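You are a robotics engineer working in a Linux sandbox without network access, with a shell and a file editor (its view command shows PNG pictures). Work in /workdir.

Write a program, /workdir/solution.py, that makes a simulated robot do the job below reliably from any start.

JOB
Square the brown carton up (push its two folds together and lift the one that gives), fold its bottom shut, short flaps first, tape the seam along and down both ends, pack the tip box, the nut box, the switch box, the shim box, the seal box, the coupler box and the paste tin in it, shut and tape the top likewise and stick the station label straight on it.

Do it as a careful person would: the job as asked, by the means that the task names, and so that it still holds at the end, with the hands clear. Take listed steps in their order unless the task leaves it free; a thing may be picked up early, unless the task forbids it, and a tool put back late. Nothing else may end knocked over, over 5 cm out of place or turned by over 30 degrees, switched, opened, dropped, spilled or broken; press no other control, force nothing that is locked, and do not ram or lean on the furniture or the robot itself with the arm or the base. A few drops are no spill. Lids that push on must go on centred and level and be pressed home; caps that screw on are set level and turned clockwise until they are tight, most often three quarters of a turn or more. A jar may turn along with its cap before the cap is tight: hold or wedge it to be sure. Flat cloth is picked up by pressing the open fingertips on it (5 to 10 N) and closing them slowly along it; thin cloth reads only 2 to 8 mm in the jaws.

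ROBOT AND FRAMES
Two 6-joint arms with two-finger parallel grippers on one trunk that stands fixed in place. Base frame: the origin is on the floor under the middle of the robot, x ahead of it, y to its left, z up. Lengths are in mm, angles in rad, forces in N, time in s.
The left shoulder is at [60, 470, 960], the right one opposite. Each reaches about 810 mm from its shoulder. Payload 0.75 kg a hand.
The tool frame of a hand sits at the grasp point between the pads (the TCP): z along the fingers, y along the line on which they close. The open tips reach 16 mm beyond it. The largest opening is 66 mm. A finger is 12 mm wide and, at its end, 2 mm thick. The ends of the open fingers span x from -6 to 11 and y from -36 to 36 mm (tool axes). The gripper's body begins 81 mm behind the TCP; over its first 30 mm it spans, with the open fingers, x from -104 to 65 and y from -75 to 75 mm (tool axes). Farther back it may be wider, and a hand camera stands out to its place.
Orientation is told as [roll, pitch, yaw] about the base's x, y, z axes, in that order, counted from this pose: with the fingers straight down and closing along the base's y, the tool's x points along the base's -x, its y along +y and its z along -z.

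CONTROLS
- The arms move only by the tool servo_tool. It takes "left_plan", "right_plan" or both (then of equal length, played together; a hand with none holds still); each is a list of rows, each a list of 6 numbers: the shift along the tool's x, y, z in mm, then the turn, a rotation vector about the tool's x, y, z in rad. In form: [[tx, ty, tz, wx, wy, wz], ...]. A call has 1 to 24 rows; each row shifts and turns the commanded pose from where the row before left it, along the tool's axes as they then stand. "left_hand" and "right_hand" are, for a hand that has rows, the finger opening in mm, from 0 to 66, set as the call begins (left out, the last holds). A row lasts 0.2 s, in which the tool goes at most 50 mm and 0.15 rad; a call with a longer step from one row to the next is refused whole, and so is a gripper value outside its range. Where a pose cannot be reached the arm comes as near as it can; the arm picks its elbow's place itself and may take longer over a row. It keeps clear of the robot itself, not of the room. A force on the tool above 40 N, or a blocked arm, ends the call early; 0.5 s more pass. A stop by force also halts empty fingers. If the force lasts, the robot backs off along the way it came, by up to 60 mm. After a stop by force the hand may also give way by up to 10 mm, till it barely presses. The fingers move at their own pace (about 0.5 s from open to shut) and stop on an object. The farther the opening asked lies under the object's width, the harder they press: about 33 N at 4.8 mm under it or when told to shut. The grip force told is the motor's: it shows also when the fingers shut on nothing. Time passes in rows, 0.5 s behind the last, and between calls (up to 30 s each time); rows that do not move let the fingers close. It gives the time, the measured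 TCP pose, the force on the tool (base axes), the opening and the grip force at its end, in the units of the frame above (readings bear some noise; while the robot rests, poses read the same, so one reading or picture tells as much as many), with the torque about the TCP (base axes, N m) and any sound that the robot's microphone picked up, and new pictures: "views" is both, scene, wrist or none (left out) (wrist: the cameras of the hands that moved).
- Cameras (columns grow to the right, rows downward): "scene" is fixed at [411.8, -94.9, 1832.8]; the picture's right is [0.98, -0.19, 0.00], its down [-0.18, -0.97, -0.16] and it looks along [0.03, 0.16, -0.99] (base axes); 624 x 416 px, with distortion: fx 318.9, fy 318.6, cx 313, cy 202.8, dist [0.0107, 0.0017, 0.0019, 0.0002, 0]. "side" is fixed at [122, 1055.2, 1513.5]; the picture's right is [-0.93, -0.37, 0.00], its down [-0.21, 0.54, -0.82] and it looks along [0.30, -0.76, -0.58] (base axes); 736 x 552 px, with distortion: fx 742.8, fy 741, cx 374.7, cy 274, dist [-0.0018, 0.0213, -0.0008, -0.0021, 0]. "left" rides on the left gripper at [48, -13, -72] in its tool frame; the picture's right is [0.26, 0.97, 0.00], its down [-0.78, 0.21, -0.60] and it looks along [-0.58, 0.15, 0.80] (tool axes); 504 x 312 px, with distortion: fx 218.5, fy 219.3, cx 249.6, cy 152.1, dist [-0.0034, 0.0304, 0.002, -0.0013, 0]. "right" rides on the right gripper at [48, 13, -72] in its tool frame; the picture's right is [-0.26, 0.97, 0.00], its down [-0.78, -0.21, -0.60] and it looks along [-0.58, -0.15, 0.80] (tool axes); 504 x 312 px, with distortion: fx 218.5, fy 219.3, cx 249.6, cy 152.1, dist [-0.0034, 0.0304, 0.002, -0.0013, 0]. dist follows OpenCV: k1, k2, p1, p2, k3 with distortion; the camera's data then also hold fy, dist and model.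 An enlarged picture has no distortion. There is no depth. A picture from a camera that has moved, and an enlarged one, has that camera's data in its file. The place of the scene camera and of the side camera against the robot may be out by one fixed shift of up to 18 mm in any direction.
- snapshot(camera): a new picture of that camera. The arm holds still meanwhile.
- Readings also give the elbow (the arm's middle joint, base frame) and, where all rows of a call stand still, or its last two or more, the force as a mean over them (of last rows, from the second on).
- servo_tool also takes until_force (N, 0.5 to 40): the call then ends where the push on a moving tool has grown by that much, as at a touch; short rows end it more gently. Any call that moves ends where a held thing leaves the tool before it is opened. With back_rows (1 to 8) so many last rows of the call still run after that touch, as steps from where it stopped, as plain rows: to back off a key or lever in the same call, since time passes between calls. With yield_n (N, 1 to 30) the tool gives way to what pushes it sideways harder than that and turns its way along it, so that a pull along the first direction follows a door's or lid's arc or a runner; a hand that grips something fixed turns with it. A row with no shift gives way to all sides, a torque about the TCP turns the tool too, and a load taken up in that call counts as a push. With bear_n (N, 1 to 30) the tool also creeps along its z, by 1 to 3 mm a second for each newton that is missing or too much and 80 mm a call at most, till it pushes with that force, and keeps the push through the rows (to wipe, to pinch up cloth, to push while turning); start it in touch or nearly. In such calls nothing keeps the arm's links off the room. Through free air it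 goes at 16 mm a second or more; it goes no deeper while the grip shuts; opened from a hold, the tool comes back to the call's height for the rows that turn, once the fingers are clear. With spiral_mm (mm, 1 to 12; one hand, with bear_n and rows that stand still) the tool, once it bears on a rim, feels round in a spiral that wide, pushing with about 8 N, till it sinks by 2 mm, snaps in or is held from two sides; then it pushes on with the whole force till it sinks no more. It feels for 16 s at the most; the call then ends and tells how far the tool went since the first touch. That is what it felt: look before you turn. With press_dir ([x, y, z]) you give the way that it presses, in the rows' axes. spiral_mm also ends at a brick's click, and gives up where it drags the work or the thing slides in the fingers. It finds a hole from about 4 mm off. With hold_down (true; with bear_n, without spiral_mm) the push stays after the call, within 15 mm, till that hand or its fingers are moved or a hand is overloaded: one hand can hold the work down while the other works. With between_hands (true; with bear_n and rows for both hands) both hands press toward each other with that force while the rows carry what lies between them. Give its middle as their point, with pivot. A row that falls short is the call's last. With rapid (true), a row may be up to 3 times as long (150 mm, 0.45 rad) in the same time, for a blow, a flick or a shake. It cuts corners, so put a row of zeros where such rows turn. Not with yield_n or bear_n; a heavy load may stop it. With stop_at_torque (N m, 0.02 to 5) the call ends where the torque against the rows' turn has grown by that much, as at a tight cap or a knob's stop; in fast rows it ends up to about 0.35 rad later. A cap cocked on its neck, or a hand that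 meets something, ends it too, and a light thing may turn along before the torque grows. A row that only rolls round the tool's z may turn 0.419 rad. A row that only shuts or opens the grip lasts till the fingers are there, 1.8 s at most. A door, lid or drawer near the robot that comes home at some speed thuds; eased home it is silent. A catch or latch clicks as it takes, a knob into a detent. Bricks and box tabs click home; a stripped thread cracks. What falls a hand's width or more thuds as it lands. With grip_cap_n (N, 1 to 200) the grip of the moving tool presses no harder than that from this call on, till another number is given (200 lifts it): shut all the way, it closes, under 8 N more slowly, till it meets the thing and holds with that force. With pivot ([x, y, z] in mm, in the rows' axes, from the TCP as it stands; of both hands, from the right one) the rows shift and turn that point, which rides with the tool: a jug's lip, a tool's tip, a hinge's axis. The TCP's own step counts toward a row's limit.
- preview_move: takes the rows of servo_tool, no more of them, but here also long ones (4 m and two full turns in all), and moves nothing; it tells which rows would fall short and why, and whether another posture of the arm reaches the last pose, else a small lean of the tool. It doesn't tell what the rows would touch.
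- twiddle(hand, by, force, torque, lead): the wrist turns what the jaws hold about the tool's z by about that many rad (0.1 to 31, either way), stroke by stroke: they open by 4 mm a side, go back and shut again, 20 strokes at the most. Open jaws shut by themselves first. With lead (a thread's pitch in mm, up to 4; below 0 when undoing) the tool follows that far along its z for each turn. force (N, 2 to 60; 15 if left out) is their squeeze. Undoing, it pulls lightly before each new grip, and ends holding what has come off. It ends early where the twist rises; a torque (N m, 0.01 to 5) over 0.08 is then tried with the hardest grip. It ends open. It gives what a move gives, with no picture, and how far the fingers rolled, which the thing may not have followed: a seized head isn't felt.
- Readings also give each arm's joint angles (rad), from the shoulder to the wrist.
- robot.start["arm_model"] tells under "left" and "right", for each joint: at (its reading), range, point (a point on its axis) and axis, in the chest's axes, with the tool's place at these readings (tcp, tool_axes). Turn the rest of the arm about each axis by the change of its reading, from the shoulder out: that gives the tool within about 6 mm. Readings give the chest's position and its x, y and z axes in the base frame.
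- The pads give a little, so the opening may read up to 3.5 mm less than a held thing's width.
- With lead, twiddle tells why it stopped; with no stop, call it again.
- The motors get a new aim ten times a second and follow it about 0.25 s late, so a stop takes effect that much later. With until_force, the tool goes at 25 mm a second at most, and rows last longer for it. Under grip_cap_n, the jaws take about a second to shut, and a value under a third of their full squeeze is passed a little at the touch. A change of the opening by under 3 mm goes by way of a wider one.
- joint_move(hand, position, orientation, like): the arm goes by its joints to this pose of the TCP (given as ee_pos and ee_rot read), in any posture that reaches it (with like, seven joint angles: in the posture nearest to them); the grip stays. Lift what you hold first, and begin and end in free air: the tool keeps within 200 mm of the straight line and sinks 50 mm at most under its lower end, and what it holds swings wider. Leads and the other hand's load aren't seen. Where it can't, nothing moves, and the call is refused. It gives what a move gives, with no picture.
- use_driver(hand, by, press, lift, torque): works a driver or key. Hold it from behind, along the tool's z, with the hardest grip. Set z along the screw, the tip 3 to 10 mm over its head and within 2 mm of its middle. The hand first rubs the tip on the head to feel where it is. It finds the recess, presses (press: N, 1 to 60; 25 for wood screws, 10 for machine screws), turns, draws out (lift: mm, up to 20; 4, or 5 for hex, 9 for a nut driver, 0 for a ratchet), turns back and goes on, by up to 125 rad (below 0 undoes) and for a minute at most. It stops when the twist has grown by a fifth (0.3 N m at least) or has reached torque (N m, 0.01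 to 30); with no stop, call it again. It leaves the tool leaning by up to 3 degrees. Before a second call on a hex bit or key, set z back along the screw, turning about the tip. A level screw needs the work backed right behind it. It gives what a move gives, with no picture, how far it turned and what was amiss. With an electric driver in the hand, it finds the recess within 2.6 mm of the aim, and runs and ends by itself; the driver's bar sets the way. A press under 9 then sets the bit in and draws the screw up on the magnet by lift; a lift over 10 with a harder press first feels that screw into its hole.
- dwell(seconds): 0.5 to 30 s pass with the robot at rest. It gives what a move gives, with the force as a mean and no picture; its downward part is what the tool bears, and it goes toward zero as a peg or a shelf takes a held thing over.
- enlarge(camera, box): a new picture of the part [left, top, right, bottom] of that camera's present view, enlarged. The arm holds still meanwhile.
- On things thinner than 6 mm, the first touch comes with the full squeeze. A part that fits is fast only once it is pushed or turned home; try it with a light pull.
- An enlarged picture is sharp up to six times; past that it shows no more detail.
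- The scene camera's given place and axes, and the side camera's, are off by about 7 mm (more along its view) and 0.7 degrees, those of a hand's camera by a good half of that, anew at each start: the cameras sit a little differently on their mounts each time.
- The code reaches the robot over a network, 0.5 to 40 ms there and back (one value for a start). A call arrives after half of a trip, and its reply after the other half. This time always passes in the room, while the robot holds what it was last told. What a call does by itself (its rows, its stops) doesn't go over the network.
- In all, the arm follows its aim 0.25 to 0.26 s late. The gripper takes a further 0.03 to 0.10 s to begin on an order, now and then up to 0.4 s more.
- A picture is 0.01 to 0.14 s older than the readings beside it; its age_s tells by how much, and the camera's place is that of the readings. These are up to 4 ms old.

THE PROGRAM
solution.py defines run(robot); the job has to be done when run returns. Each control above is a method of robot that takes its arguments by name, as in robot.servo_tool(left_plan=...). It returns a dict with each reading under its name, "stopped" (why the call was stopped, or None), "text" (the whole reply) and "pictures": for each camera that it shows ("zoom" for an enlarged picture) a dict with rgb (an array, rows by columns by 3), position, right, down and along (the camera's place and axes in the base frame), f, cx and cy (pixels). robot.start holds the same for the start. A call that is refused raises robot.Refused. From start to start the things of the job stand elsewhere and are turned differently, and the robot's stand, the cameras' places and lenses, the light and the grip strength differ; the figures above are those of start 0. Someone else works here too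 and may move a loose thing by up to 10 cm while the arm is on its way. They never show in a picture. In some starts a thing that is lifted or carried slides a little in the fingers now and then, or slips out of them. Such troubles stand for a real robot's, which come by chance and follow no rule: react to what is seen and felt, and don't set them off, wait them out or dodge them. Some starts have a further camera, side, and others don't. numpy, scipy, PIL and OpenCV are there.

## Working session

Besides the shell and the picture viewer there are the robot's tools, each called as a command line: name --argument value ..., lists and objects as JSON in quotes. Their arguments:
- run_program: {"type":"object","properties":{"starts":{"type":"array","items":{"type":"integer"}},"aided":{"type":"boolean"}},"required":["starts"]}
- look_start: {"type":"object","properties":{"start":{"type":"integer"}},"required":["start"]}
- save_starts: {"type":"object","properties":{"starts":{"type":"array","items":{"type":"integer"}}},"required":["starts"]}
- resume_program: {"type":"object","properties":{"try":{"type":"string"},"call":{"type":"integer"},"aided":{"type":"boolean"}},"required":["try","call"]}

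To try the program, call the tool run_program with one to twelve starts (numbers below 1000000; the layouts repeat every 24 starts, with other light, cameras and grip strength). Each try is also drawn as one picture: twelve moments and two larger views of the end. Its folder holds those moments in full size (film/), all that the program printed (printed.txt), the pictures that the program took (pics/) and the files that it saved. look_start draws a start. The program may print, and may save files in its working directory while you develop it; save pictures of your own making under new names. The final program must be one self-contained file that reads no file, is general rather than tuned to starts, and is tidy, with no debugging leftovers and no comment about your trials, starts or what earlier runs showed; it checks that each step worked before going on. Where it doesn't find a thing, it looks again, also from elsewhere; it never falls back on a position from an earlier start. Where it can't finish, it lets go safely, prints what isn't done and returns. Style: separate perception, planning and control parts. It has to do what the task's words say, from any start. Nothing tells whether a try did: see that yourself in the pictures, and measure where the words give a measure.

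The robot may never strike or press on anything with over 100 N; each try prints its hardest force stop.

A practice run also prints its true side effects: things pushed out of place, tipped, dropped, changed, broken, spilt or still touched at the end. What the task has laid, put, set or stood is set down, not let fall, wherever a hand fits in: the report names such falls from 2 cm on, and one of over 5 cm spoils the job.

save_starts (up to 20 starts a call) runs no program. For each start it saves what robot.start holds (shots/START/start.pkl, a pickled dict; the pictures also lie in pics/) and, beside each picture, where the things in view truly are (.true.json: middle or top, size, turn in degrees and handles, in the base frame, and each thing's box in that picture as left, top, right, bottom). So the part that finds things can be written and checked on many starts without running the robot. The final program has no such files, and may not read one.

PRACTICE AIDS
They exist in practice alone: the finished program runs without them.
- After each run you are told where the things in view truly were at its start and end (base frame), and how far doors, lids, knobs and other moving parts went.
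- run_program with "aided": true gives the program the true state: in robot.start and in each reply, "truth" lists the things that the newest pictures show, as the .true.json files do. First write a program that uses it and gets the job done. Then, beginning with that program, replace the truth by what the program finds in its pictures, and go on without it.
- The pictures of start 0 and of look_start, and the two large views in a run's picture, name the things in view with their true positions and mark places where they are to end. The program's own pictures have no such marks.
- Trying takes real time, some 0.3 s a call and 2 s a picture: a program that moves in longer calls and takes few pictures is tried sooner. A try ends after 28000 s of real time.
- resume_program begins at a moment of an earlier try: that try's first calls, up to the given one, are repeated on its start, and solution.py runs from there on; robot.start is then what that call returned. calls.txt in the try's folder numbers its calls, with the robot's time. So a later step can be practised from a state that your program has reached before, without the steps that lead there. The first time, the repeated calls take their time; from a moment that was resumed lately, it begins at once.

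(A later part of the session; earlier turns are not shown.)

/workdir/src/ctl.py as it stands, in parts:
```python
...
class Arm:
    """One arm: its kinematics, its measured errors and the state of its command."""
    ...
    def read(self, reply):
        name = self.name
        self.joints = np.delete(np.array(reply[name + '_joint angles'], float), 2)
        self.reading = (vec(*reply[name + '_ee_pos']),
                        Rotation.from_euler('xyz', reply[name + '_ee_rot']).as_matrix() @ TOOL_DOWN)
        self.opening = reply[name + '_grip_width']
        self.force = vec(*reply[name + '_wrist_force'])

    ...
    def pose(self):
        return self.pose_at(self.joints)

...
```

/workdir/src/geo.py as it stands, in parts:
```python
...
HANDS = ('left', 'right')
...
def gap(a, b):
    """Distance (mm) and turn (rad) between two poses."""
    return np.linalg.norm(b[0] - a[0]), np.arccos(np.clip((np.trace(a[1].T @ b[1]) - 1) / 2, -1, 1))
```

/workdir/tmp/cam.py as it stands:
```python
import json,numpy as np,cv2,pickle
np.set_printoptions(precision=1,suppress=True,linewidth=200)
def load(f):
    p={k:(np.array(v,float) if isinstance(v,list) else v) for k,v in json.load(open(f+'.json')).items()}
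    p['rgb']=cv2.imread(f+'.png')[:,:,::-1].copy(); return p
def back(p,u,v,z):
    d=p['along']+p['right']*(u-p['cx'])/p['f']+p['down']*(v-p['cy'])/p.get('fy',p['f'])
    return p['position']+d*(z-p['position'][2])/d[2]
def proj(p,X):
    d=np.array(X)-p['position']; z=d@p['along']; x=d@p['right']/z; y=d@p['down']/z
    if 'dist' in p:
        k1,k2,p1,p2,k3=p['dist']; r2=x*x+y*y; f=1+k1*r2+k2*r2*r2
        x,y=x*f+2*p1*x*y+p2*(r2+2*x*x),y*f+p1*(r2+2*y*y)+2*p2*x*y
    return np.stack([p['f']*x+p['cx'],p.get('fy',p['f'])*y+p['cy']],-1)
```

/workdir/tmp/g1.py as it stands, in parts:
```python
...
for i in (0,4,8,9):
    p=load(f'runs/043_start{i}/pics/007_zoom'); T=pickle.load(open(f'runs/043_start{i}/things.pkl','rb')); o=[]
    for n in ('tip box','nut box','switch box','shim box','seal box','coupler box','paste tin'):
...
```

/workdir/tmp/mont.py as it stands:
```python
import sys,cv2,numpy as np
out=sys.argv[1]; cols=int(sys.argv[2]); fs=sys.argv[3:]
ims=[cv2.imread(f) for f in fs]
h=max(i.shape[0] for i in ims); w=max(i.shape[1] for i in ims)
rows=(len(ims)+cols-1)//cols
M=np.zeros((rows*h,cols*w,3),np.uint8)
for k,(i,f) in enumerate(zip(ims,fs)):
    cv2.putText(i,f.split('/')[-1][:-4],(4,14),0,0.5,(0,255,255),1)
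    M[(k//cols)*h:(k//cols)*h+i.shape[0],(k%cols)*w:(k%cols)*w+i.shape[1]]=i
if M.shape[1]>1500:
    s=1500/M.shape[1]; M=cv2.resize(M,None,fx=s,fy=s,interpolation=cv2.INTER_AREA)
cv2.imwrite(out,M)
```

View /workdir/start0/pics/000_scene.png

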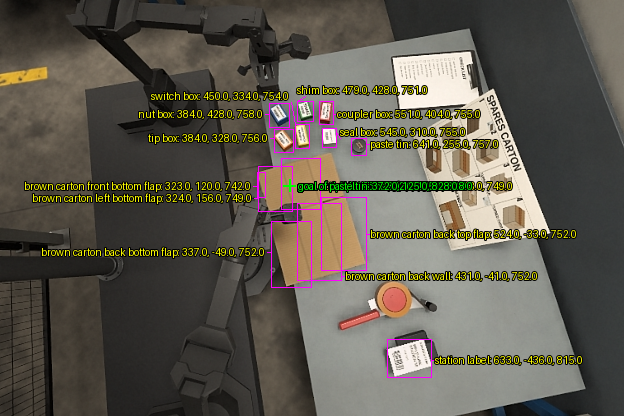

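```bash
cd /workdir && python3 tmp/mont.py tmp/a.png 3 runs/043_start{2,3,6}/pics/006_zoom.png runs/043_start{2,3,6}/pics/007_zoom.png runs/043_start{2,3,6}/pics/009_zoom.png; cat runs/043_start2/pics/007_zoom.json; python3 -c "
import pickle
T=pickle.load(open('runs/043_start6/things.pkl','rb'))
for k,v in T.items(): print(k,v)
for i in range(24):
    s=pickle.load(open(f'shots/{i}/start.pkl','rb')); p=s['pictures']['scene']; print(i,p['position'],p['along'],p['f'],p['rgb'].shape,s['pictures']['left']['rgb'].shape,s['pictures']['left']['f'],'side' in s['pictures'])
print(p.keys())
"
```

```text
{"position": [165.7, 117.4, 1854.2], "right": [-0.1256, -0.9921, 0.0], "down": [-0.9812, 0.1243, -0.1475], "along": [0.1463, -0.0185, -0.9891], "f": 1010.1, "cx": 544.6, "cy": 298.3, "age_s": 0.106}brown carton {'name': 'brown carton', 'centre': [416.0, 124.0, 742.0], 'size': [240.0, 101.0, 4.0], 'yaw': -96.0, 'tilt': 0, 'foot_top_z': [740.0, 743.0]}
tip box {'name': 'tip box', 'centre': [300.0, 326.0, 756.0], 'size': [62.0, 42.0, 32.0], 'yaw': -60.0, 'tilt': 0, 'foot_top_z': [740.0, 772.0]}
inside {'name': 'brown carton inside', 'top': [372.0, 129.0, 828.0], 'size': [228.0, 158.0], 'yaw': -96.0}
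nut box {'name': 'nut box', 'centre': [308.0, 440.0, 758.0], 'size': [62.0, 45.0, 36.0], 'yaw': -101.0, 'tilt': 0, 'foot_top_z': [740.0, 776.0]}
switch box {'name': 'switch box', 'centre': [378.0, 305.0, 754.0], 'size': [75.0, 36.0, 28.0], 'yaw': -92.0, 'tilt': 0, 'foot_top_z': [740.0, 768.0]}
shim box {'name': 'shim box', 'centre': [382.0, 391.0, 751.0], 'size': [60.0, 45.0, 22.0], 'yaw': -81.0, 'tilt': 0, 'foot_top_z': [740.0, 762.0]}
seal box {'name': 'seal box', 'centre': [456.0, 304.0, 755.0], 'size': [55.0, 45.0, 30.0], 'yaw': -77.0, 'tilt': 0, 'foot_top_z': [740.0, 770.0]}
coupler box {'name': 'coupler box', 'centre': [453.0, 412.0, 755.0], 'size': [70.0, 40.0, 30.0], 'yaw': -76.0, 'tilt': 0, 'foot_top_z': [740.0, 770.0]}
paste tin {'name': 'paste tin', 'centre': [540.0, 364.0, 757.0], 'size': [52.0, 52.0, 34.0], 'yaw': -106.0, 'tilt': 0, 'foot_top_z': [740.0, 774.0]}
station label {'name': 'station label', 'centre': [334.0, -469.0, 815.0], 'size': [76.0, 114.0, 0.0], 'yaw': -114.0, 'tilt': 0, 'foot_top_z': [814.0, 816.0]}
back bottom flap {'name': 'brown carton back bottom flap', 'centre': [305.0, -35.0, 752.0], 'handles': [[266.0, -70.0, 752.0]], 'moves': 'turns', 'axis': [-0.11, -0.99, 0.0], 'pivot': [347.0, -39.0, 752.0], 'now': 0.0, 'shut_open': [90.0, 0.0]}
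right bottom flap {'name': 'brown carton right bottom flap', 'centre': [305.0, -70.0, 745.0], 'handles': [[273.0, -39.0, 744.0]], 'moves': 'turns', 'axis': [0.11, 0.99, -0.03], 'pivot': [347.0, -75.0, 745.0], 'now': -0.0, 'shut_open': [90.0, 0.0]}
back wall {'name': 'brown carton back wall', 'centre': [398.0, -45.0, 752.0], 'moves': 'turns', 'axis': [-0.99, 0.11, 0.0], 'pivot': [385.0, -164.0, 750.0], 'now': 178.0, 'shut_open': [90.0, 0.0]}
front bottom flap {'name': 'brown carton front bottom flap', 'centre': [323.0, 134.0, 742.0], 'handles': [[293.0, 177.0, 742.0]], 'moves': 'turns', 'axis': [0.11, 0.99, 0.0], 'pivot': [366.0, 130.0, 742.0], 'now': 0.0, 'shut_open': [90.0, 0.0]}
left bottom flap {'name': 'brown carton left bottom flap', 'centre': [331.0, 169.0, 749.0], 'handles': [[293.0, 145.0, 750.0]], 'moves': 'turns', 'axis': [-0.11, -0.99, 0.03], 'pivot': [374.0, 164.0, 749.0], 'now': 0.0, 'shut_open': [90.0, 0.0]}
back top flap {'name': 'brown carton back top flap', 'centre': [491.0, -55.0, 752.0], 'handles': [[526.0, -59.0, 752.0]], 'moves': 'turns', 'axis': [0.11, 0.99, 0.0], 'pivot': [448.0, -50.0, 752.0], 'now': 0.0, 'shut_open': [90.0, 0.0]}
red tape gun {'name': 'red tape gun', 'centre': [413.0, -278.0, 769.0], 'size': [307.0, 125.0, 58.0], 'yaw': 5.0, 'tilt': 0, 'foot_top_z': [740.0, 798.0], 'handles': [[322.0, -304.0, 769.0]]}
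label feeder {'name': 'label feeder', 'centre': [358.0, -480.0, 777.0], 'size': [90.0, 118.0, 75.0], 'yaw': -114.0, 'tilt': 0, 'foot_top_z': [740.0, 815.0]}
0 [ 411.8  -94.9 1832.8] [ 0.0296  0.1558 -0.9873] 318.9 (416, 624, 3) (312, 504, 3) 218.5 True
1 [   4.9  -79.2 2161.5] [ 0.2969  0.0364 -0.9542] 564.1 (416, 624, 3) (312, 504, 3) 218.5 True
2 [ 165.7  117.4 1854.2] [ 0.1463 -0.0185 -0.9891] 413.1 (416, 624, 3) (312, 504, 3) 218.5 True
3 [ 225.1  -71.4 1844.9] [ 0.2511  0.0727 -0.9652] 502.1 (416, 624, 3) (312, 504, 3) 218.5 True
4 [ 306.7  207.1 1823.3] [ 0.212  -0.0836 -0.9737] 326.1 (416, 624, 3) (312, 504, 3) 218.5 True
5 [  84.6  -29.2 1848.9] [ 0.2582  0.0015 -0.9661] 520.6 (416, 624, 3) (312, 504, 3) 218.5 True
6 [ 189.9  -25.5 1847.6] [ 0.163  -0.0132 -0.9865] 453.8 (416, 624, 3) (312, 504, 3) 218.5 True
7 [ 160.9  103.4 1847.2] [ 0.116  -0.0391 -0.9925] 399.3 (416, 624, 3) (312, 504, 3) 218.5 True
8 [ -16.7  -71.6 2138.5] [ 0.3372  0.0313 -0.9409] 564.1 (416, 624, 3) (312, 504, 3) 218.5 True
9 [ 308.1  -76.  1878.8] [ 0.0234  0.104  -0.9943] 301.1 (416, 624, 3) (312, 504, 3) 218.5 True
10 [  74.7   -4.3 2212.8] [ 0.2236 -0.0238 -0.9744] 564.1 (416, 624, 3) (312, 504, 3) 218.5 True
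11 [ 224.1  -59.  1836.7] [ 0.2428  0.1395 -0.96  ] 410.4 (416, 624, 3) (312, 504, 3) 218.5 True
12 [ 111.7  134.4 1791.1] [ 0.2151 -0.1071 -0.9707] 374.4 (416, 624, 3) (312, 504, 3) 218.5 True
13 [ 196.6 -141.4 1816.7] [ 0.1226  0.1627 -0.979 ] 407.0 (416, 624, 3) (312, 504, 3) 218.5 True
14 [ 166.1  258.7 1775. ] [ 0.2033 -0.1734 -0.9636] 374.3 (416, 624, 3) (312, 504, 3) 218.5 True
15 [ 253.7  111.9 1825.1] [ 0.0999 -0.0213 -0.9948] 385.6 (416, 624, 3) (312, 504, 3) 218.5 True
16 [ 253.   -14.2 1834.2] [ 0.1053 -0.0117 -0.9944] 412.4 (416, 624, 3) (312, 504, 3) 218.5 True
17 [ 239.8   32.9 1831. ] [ 0.0875 -0.0223 -0.9959] 376.3 (416, 624, 3) (312, 504, 3) 218.5 True
18 [ 205.5  -84.9 1824.4] [ 0.1218  0.1421 -0.9823] 405.4 (416, 624, 3) (312, 504, 3) 218.5 True
19 [  83.8  155.4 1778.3] [ 0.2655 -0.0988 -0.959 ] 389.0 (416, 624, 3) (312, 504, 3) 218.5 True
20 [ 159.7  -97.8 1813.7] [ 0.2054  0.1603 -0.9655] 457.0 (416, 624, 3) (312, 504, 3) 218.5 True
21 [ 247.8   31.  1832.2] [ 0.0781 -0.0181 -0.9968] 375.4 (416, 624, 3) (312, 504, 3) 218.5 True
22 [ 133.6  182.8 1787.7] [ 0.1977 -0.1358 -0.9708] 370.6 (416, 624, 3) (312, 504, 3) 218.5 True
23 [ 269.1  304.1 1777.8] [ 0.1299 -0.2106 -0.9689] 393.2 (416, 624, 3) (312, 504, 3) 218.5 True
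dict_keys(['position', 'right', 'down', 'along', 'f', 'cx', 'cy', 'fy', 'dist', 'model', 'age_s', 'rgb'])
```

View /workdir/tmp/a.png

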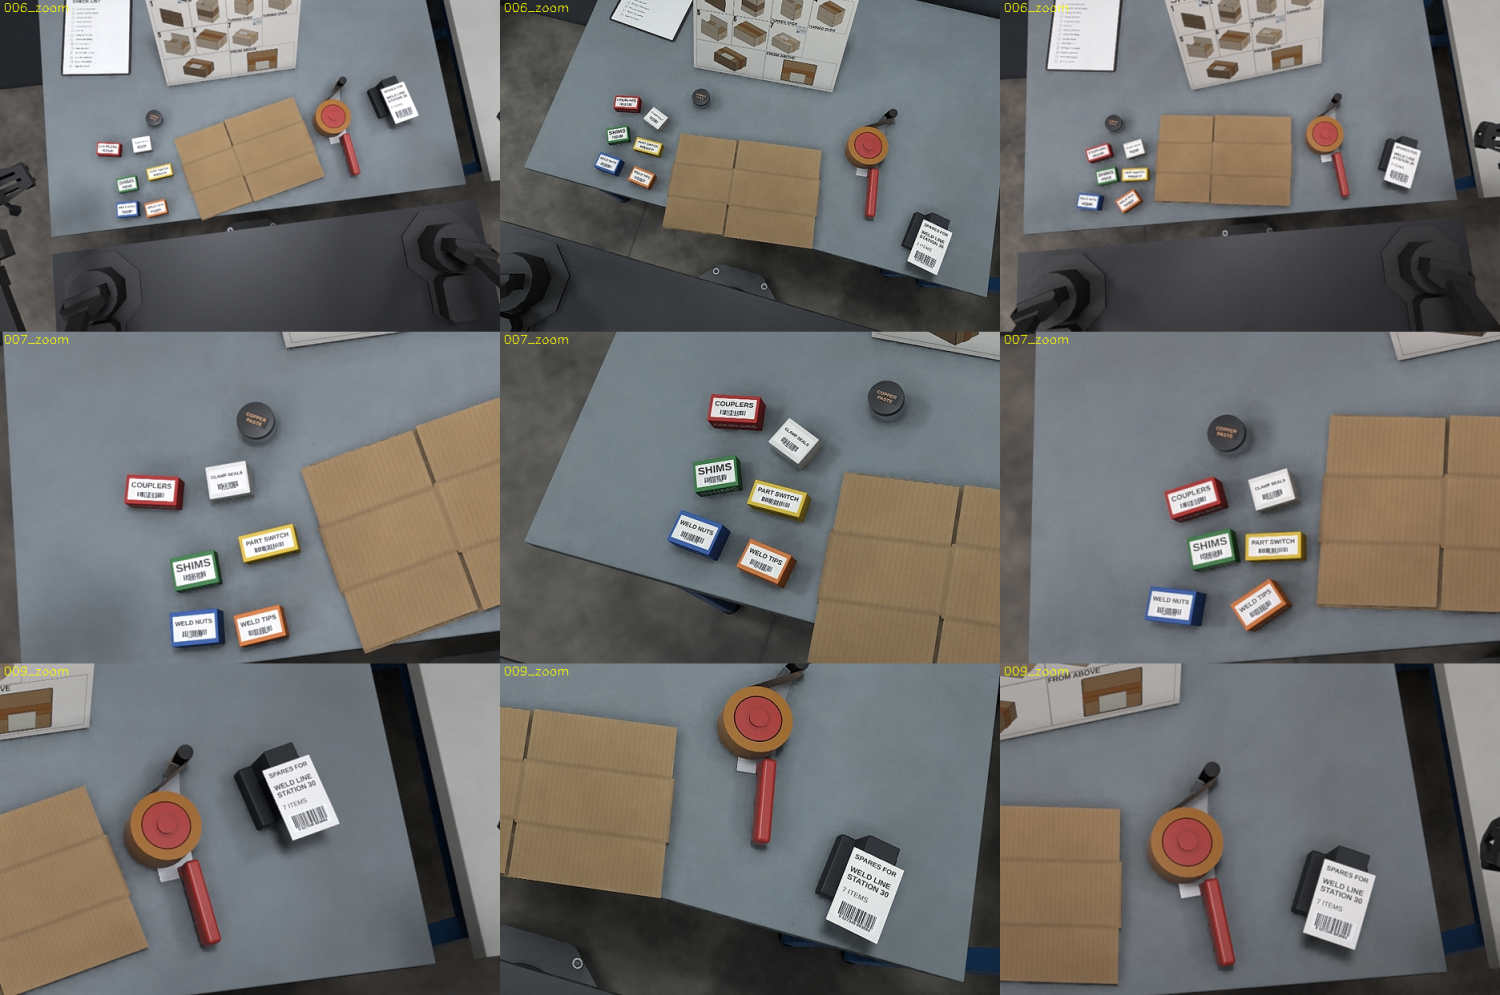

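```bash
cd /workdir && cat runs/043_start3/calls.txt | cut -c1-150; cat tmp/lay.py; cat dev/e16.py | head -40; cat runs/017_start7/calls.txt | cut -c1-100 | head -20; python3 - <<'E'
exec(''.join(open(f).read() for f in('src/geo.py','src/ctl.py','dev/dbg.py','dev/truth.py')))
import glob,json
for run in ['runs/017_start7','runs/017_start8','runs/043_start3']:
    d=[]
    for e in pickle.load(open(run+'/log.pkl','rb')):
        if 't' not in e: continue
        for h in HANDS:
            a=Arm(h); a.read(e); d.append([*(a.pose[0]-a.reading[0]),gap(a.pose,a.reading)[1]*1000])
    print(run,np.mean(d,0),np.std(d,0))
N={}
for f in glob.glob('shots/*/pics/*.true.json'):
    for t in json.load(open(f))['things']: N.setdefault(t['name'],(f,t))
print([k for k in N if 'carton' not in k])
E
python3 tmp/lay.py
```

```text
1 2.4 s servo_tool
2 3.8 s joint_move
3 6.1 s joint_move
4 6.1 s snapshot
5 6.1 s enlarge
6 6.2 s enlarge
7 6.2 s enlarge
8 6.2 s enlarge
exec(open('tmp/cam.py').read())
o=[]
for i in range(12):
    p=load(f'runs/043_start{i}/pics/006_zoom')
    X,Y=np.meshgrid(np.arange(900,150,-2.5),np.arange(600,-640,-2.5),indexing='ij')
    uv=proj(p,np.stack([X,Y,X*0+745],-1)).astype('f4'); im=cv2.remap(p['rgb'],uv[...,0],uv[...,1],cv2.INTER_LINEAR)[...,::-1].copy()
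    cv2.putText(im,str(i),(5,20),0,0.7,(0,255,255),2); o.append(im)
    T=pickle.load(open(f'runs/043_start{i}/things.pkl','rb'))
    print(i,[(k,T[k]['centre'],T[k]['yaw'])+((T[k]['size'],T[k]['tilt'],T[k]['foot_top_z']) if i==0 else ()) for k in T if not any(w in k for w in('box','flap','wall','tin','inside','carton','station'))])
cv2.imwrite('tmp/a.png',np.vstack([np.hstack(o[i:i+3]) for i in range(0,12,3)]))
def wallpt(H,a,s,deep=0):
    return H+V(0,-cosd(a),sind(a))*(170-s)+V(0,-sind(a),-cosd(a))*(3.5-deep)
def fork(H,a,press=0,back=0,w=40):
    down=np.interp(a,[0,30,60,90,140],[62,50,38,45,62]); R=aim(90,down,90)
    lo=R@V(0,-w/2,16); hi=R@V(0,w/2,16)
    if lo[2]>hi[2]: lo,hi=hi,lo
    s=min(np.interp(a,[0,20,60,70],[4,8,20,60]),((hi-lo)[2]-3.5*cosd(a)-3.5)/max(sind(a),0.1))
    return (wallpt(H,a,s+press)-lo-R[:,2]*back,R)
def run(robot):
    s=Spy(robot); r=Rig(s); L,Rr=r.left,r.right
    RL=aim(90,113); H=V(413,-15,743.5)
    def rp(a,over,d=5): return tip(wallpt(H,a,0,3.5-3.5*sind(a))+V(-20-0.5*max(over,0),over,0),aim(90,np.interp(a,[0,10,40,70],[76,76,58,38])),(-5.5,0,16-d))
    jump(r,L,tip([400,238,830],RL)); jump(r,Rr,tip([385,-200,880],aim(90,76)),[rp(a,0) for a in range(0,70,10)]+[fork(H,a) for a in range(70,141,10)])
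    r.move(left=tip([400,238,760],RL),right=tip([390,-200,840],aim(90,76)),left_hand=60,right_hand=0)
    r.move(left=tip([400,238,741],RL),right=tip([390,-200,745],aim(90,76)),speed=60); show(r,'l','r')
    H=H+V(0,8,0)
    r.move(right=rp(2.5,10),speed=40); show(r,'r'); s.carton()
    for a,o in ((8,20),(15,20),(30,14)):
        r.move(right=rp(a,o),speed=50); show(r,'l','r'); a=s.carton()[2]
    s.zoom([413,0,800],200)
    if a<15: return
    S=[(40,0,23),(50,-10,23),(60,-20,23),(70,-30,23),(75,-35,25)]
    r.move(right=[rp(a,d+6,np.interp(a,[30,70],[5,22])) for a,d,l in S],left=[tip([405,238+d,744],aim(90,90+l)) for a,d,l in S],speed=60); show(r,'l','r')
    s.zoom([413,0,800],200); c,R,a,_=s.carton()
    H=V(c[0]-5,c[1]-120+85*cosd(a),743.5); print(H)
    r.move(right=fork(H,80,2),right_hand=40,speed=100); show(r,'l','r'); s.zoom([413,0,800],200); s.carton()
    r.move(left=[tip([413,H[1]+265,780],RL),tip([413,350,900],RL)]); s.carton()
    for amax in (120,135,145):
        a=s.carton(False)[2]
        if a<50 or a>95: return
        if amax>125: r.move(right=[fork(H,a,back=25),fork(H,a,3)])
        r.move(right=[fork(H,b,3) for b in np.linspace(a,amax,8)],speed=70); show(r,'r'); s.zoom([413,0,800],200); s.carton()
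        r.move(right=[fork(H,b,0) for b in np.linspace(amax,90,6)],speed=70); s.carton()
        r.move(right=fork(H,90,back=80),speed=50); s.carton()
    s.zoom([413,0,800],200)
1 1.3 s joint_move
2 3.9 s joint_move
3 3.9 s snapshot
4 4.0 s enlarge
5 9.3 s servo_tool
6 14.7 s servo_tool
7 15.4 s servo_tool
8 17.3 s servo_tool
9 20.6 s servo_tool
10 22.6 s servo_tool
11 25.1 s servo_tool
12 28.8 s servo_tool
13 31.9 s servo_tool
14 36.9 s servo_tool
15 42.2 s servo_tool
16 43.4 s servo_tool
17 47.9 s servo_tool
18 52.6 s servo_tool
19 58.1 s servo_tool
20 59.0 s servo_tool
runs/017_start7 [0.3 0.  0.1 1.8] [0.3 0.3 0.3 0.9]
runs/017_start8 [ 0.4 -0.1  0.1  1.7] [0.3 0.3 0.3 0.8]
runs/043_start3 [0.2 0.1 0.  1.7] [0.2 0.2 0.3 0.6]
['tip box', 'nut box', 'switch box', 'shim box', 'seal box', 'coupler box', 'paste tin', 'station label']
0 []
1 [('label feeder', [353.0, -474.0, 777.0], -126.0), ('red tape gun', [422.0, -289.0, 769.0], -9.0)]
2 [('label feeder', [521.0, -444.0, 777.0], -77.0)]
3 [('label feeder', [429.0, -463.0, 777.0], -101.0)]
4 [('label feeder', [441.0, -456.0, 777.0], -77.0)]
5 [('label feeder', [351.0, -464.0, 777.0], -120.0)]
6 [('red tape gun', [413.0, -278.0, 769.0], 5.0), ('label feeder', [358.0, -480.0, 777.0], -114.0)]
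7 [('label feeder', [390.0, -494.0, 777.0], -106.0), ('red tape gun', [438.0, -319.0, 769.0], 8.0)]
8 [('label feeder', [538.0, -475.0, 777.0], -119.0), ('red tape gun', [457.0, -313.0, 769.0], -5.0)]
9 [('label feeder', [423.0, -489.0, 777.0], -76.0)]
10 [('label feeder', [350.0, -484.0, 777.0], -122.0), ('red tape gun', [403.0, -313.0, 769.0], 5.0)]
11 [('label feeder', [446.0, -465.0, 777.0], -103.0)]
```

View /workdir/tmp/a.png

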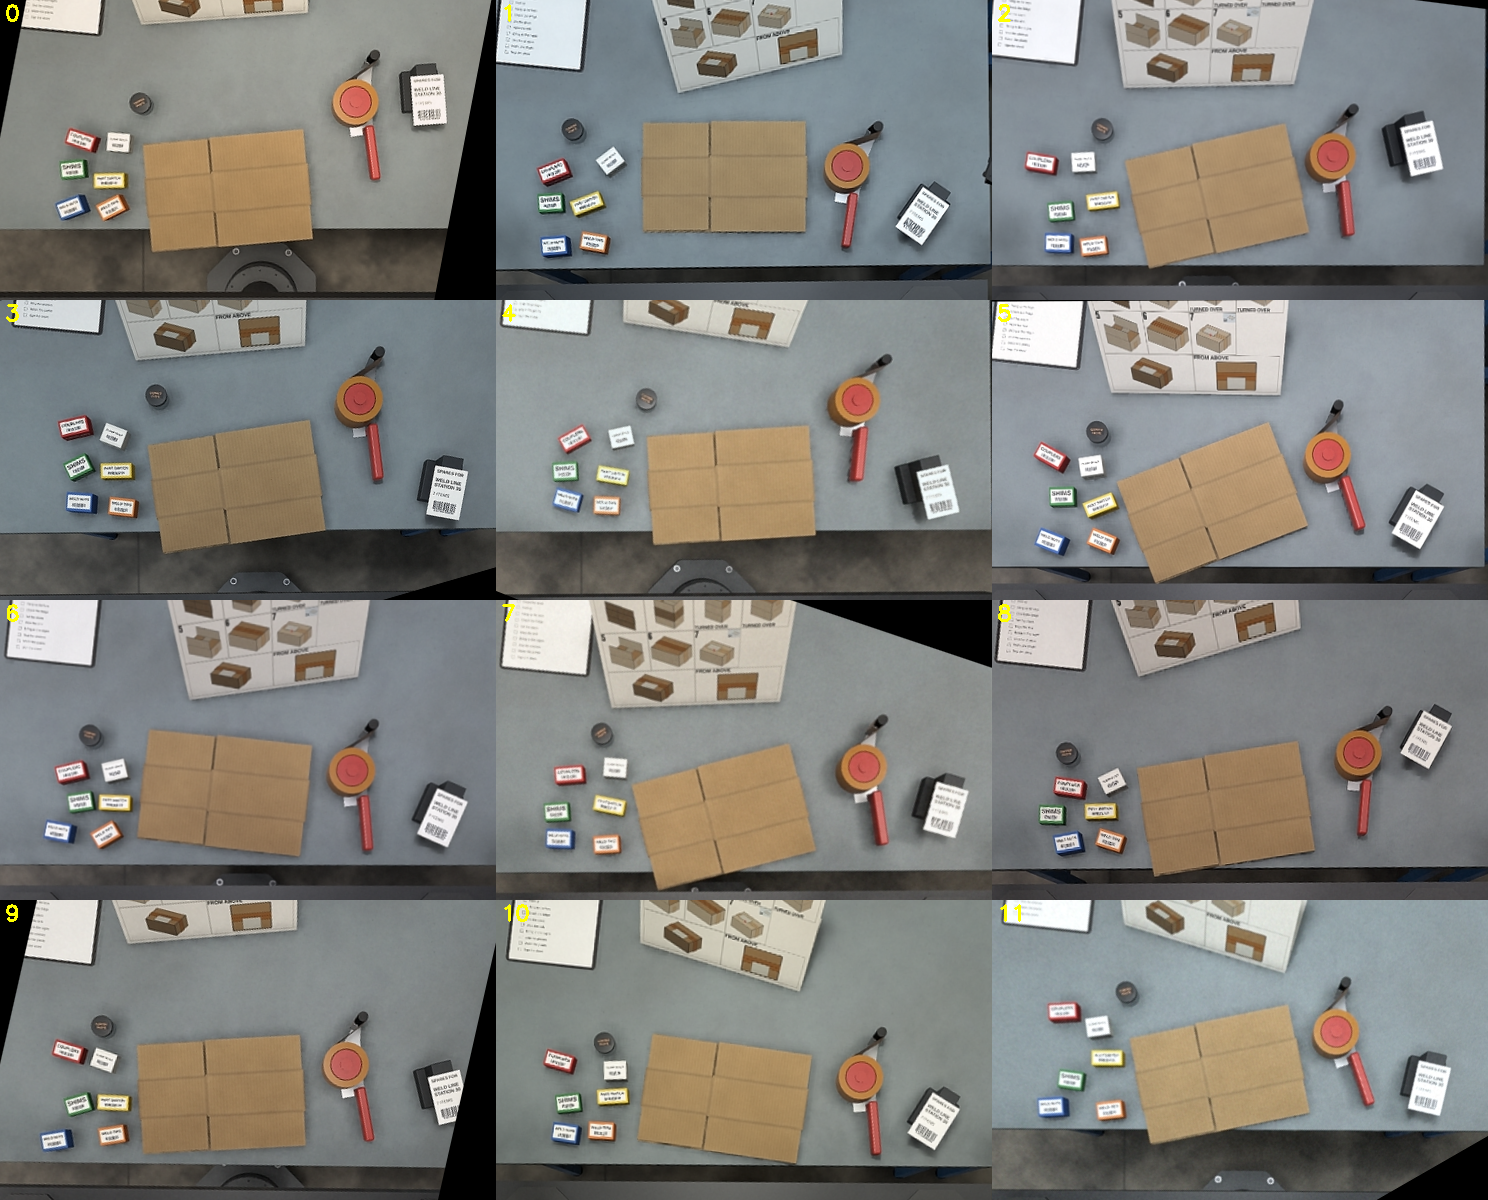

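```bash
cd /workdir && cat > tmp/col.py <<'E'
exec(open('tmp/cam.py').read())
import glob
np.set_printoptions(precision=2)
def at(p,X):
    uv=np.round(proj(p,X)).astype(int); return p['rgb'][uv[...,1].clip(0,p['rgb'].shape[0]-1),uv[...,0].clip(0,p['rgb'].shape[1]-1)].reshape(-1,3).astype(float)
def patch(c,r,z):
    X,Y=np.meshgrid(np.arange(-r,r,1.),np.arange(-r,r,1.)); return np.stack([X+c[0],Y+c[1],X*0+z],-1)
def ch(n): s=n.sum(-1)+0.15; return np.stack([(n[...,0]-n[...,2])/s,(n[...,1]-(n[...,0]+n[...,2])/2)/s],-1)
S={}
for i in range(12):
    p=load(f'runs/043_start{i}/pics/006_zoom'); T=pickle.load(open(f'runs/043_start{i}/things.pkl','rb'))
    A=at(p,patch((560,0),200,740)*[1,2.5,1]); c=ch(A/128); m=np.median(A[np.linalg.norm(c,axis=1)<0.12],0); print(i,m,p['rgb'].shape,end=' ')
    S.setdefault('brown',[]).append(np.median(at(p,patch(T['brown carton']['centre'],50,745)),0)/m)
    S.setdefault('label',[]).append(np.percentile(at(p,patch(T['station label']['centre'],25,815)),70,axis=0)/m)
    p=load(f'runs/043_start{i}/pics/007_zoom')
    for k in T:
        if k.endswith('box') or k.endswith('tin'):
            A=at(p,patch(T[k]['centre'],30 if k[:4] not in('seal','past') else 15,770))/m; s=np.linalg.norm(ch(A),axis=1)
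            S.setdefault(k,[]).append(np.percentile(A,75,axis=0) if 'seal' in k else np.percentile(A,30,axis=0) if 'tin' in k else np.median(A[s>0.6*np.percentile(s,98)],0))
    if 'red tape gun' in T:
        p=load(f'runs/043_start{i}/pics/009_zoom'); A=at(p,patch(T['red tape gun']['centre'],100,790))/m; c=ch(A)
        S.setdefault('gunred',[]).append(np.median(A[c[:,1]<-0.1],0)); S.setdefault('roll',[]).append(np.median(A[(c[:,1]>-0.06)&(c[:,0]>0.3)],0))
print()
for k,v in S.items():
    v=np.array(v); print(k,v.mean(0),'chroma',ch(v).mean(0),ch(v).std(0),'lum',v.mean(1).min(),v.mean(1).max())
E
python3 tmp/col.py; python3 tmp/mont.py tmp/a.png 3 $(ls runs/017_start7/pics/*left.png | sed -n '2p;4p;6p') $(ls runs/017_start8/pics/*right.png | sed -n '2p;4p;6p'); cat dev/e15.py
```

```text
0 [144. 145. 139.] (414, 624, 3) 1 [123. 138. 146.] (414, 624, 3) 2 [133. 142. 150.] (414, 624, 3) 3 [115. 127. 133.] (414, 624, 3) 4 [146. 154. 154.] (414, 624, 3) 5 [150. 157. 164.] (414, 624, 3) 6 [126. 132. 139.] (414, 624, 3) 7 [142. 146. 144.] (414, 624, 3) 8 [123. 126. 128.] (414, 624, 3) 9 [128. 134. 134.] (414, 624, 3) 10 [135. 141. 136.] (414, 624, 3) 11 [147. 160. 165.] (414, 624, 3) 
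brown [1.24 0.97 0.69] chroma [0.18 0.  ] [0. 0.] lum 0.9141335680872733 1.0020299575229152
label [1.82 1.72 1.67] chroma [ 0.03 -0.  ] [0.01 0.  ] lum 1.6223652339723766 1.8494240183616846
tip box [1.45 0.85 0.47] chroma [ 0.34 -0.04] [0.02 0.01] lum 0.656056160025567 1.0388914772381141
nut box [0.41 0.59 0.93] chroma [-0.26 -0.04] [0.04 0.01] lum 0.28663300709440215 0.834637964774951
switch box [1.54 1.28 0.49] chroma [0.31 0.08] [0.02 0.  ] lum 0.598116272245525 1.218110656466821
shim box [0.51 0.84 0.51] chroma [-0.01  0.17] [0.02 0.03] lum 0.18312253551362198 0.7271244736998161
seal box [1.79 1.69 1.63] chroma [ 0.03 -0.  ] [0.01 0.  ] lum 1.6096388932042187 1.800563888324028
coupler box [1.15 0.39 0.37] chroma [ 0.38 -0.18] [0.02 0.02] lum 0.3985918215870057 0.7558263654154064
paste tin [0.51 0.49 0.49] chroma [ 0.02 -0.  ] [0.01 0.  ] lum 0.4498337971552257 0.6162469554167108
gunred [1.29 0.55 0.51] chroma [ 0.31 -0.14] [0.01 0.01] lum 0.7531995626728407 0.8183410243870158
roll [1.23 0.79 0.4 ] chroma [ 0.32 -0.01] [0.01 0.  ] lum 0.7634646029398103 0.8352750621014251
def run(robot):
    s=Spy(robot); r=Rig(s); L,Rr=r.left,r.right; v=which(robot)
    RL=aim(90,113); RR=aim(90,76 if v==13 else 58); z=746 if v==13 else 749
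    jump(r,L,tip([400,238,830],RL)); jump(r,Rr,tip([385,-200,880],RR))
    r.move(left=tip([400,238,760],RL),right=tip([385,-200,840],RR),left_hand=60,right_hand=0)
    r.move(left=tip([400,238,741],RL),right=tip([385,-200,z],RR),speed=60); show(r,'l','r')
    r.move(right=tip([385,-175,z+1],RR),speed=40,views='both'); show(r,'l','r'); s.carton()
    s.zoom([400,225,745],30); s.zoom([400,-185,745],30)
    for y,dz in ((-168,8),(-160,14),(-150,20),(-140,26),(-130,35),(-130,60),(-130,90)):
        r.move(right=tip([385-(y+175)*0.5,y,z+dz],RR),speed=50); show(r,'l','r'); a=s.carton()[2]
        if a>8: break
    s.zoom([413,0,800],200)
```

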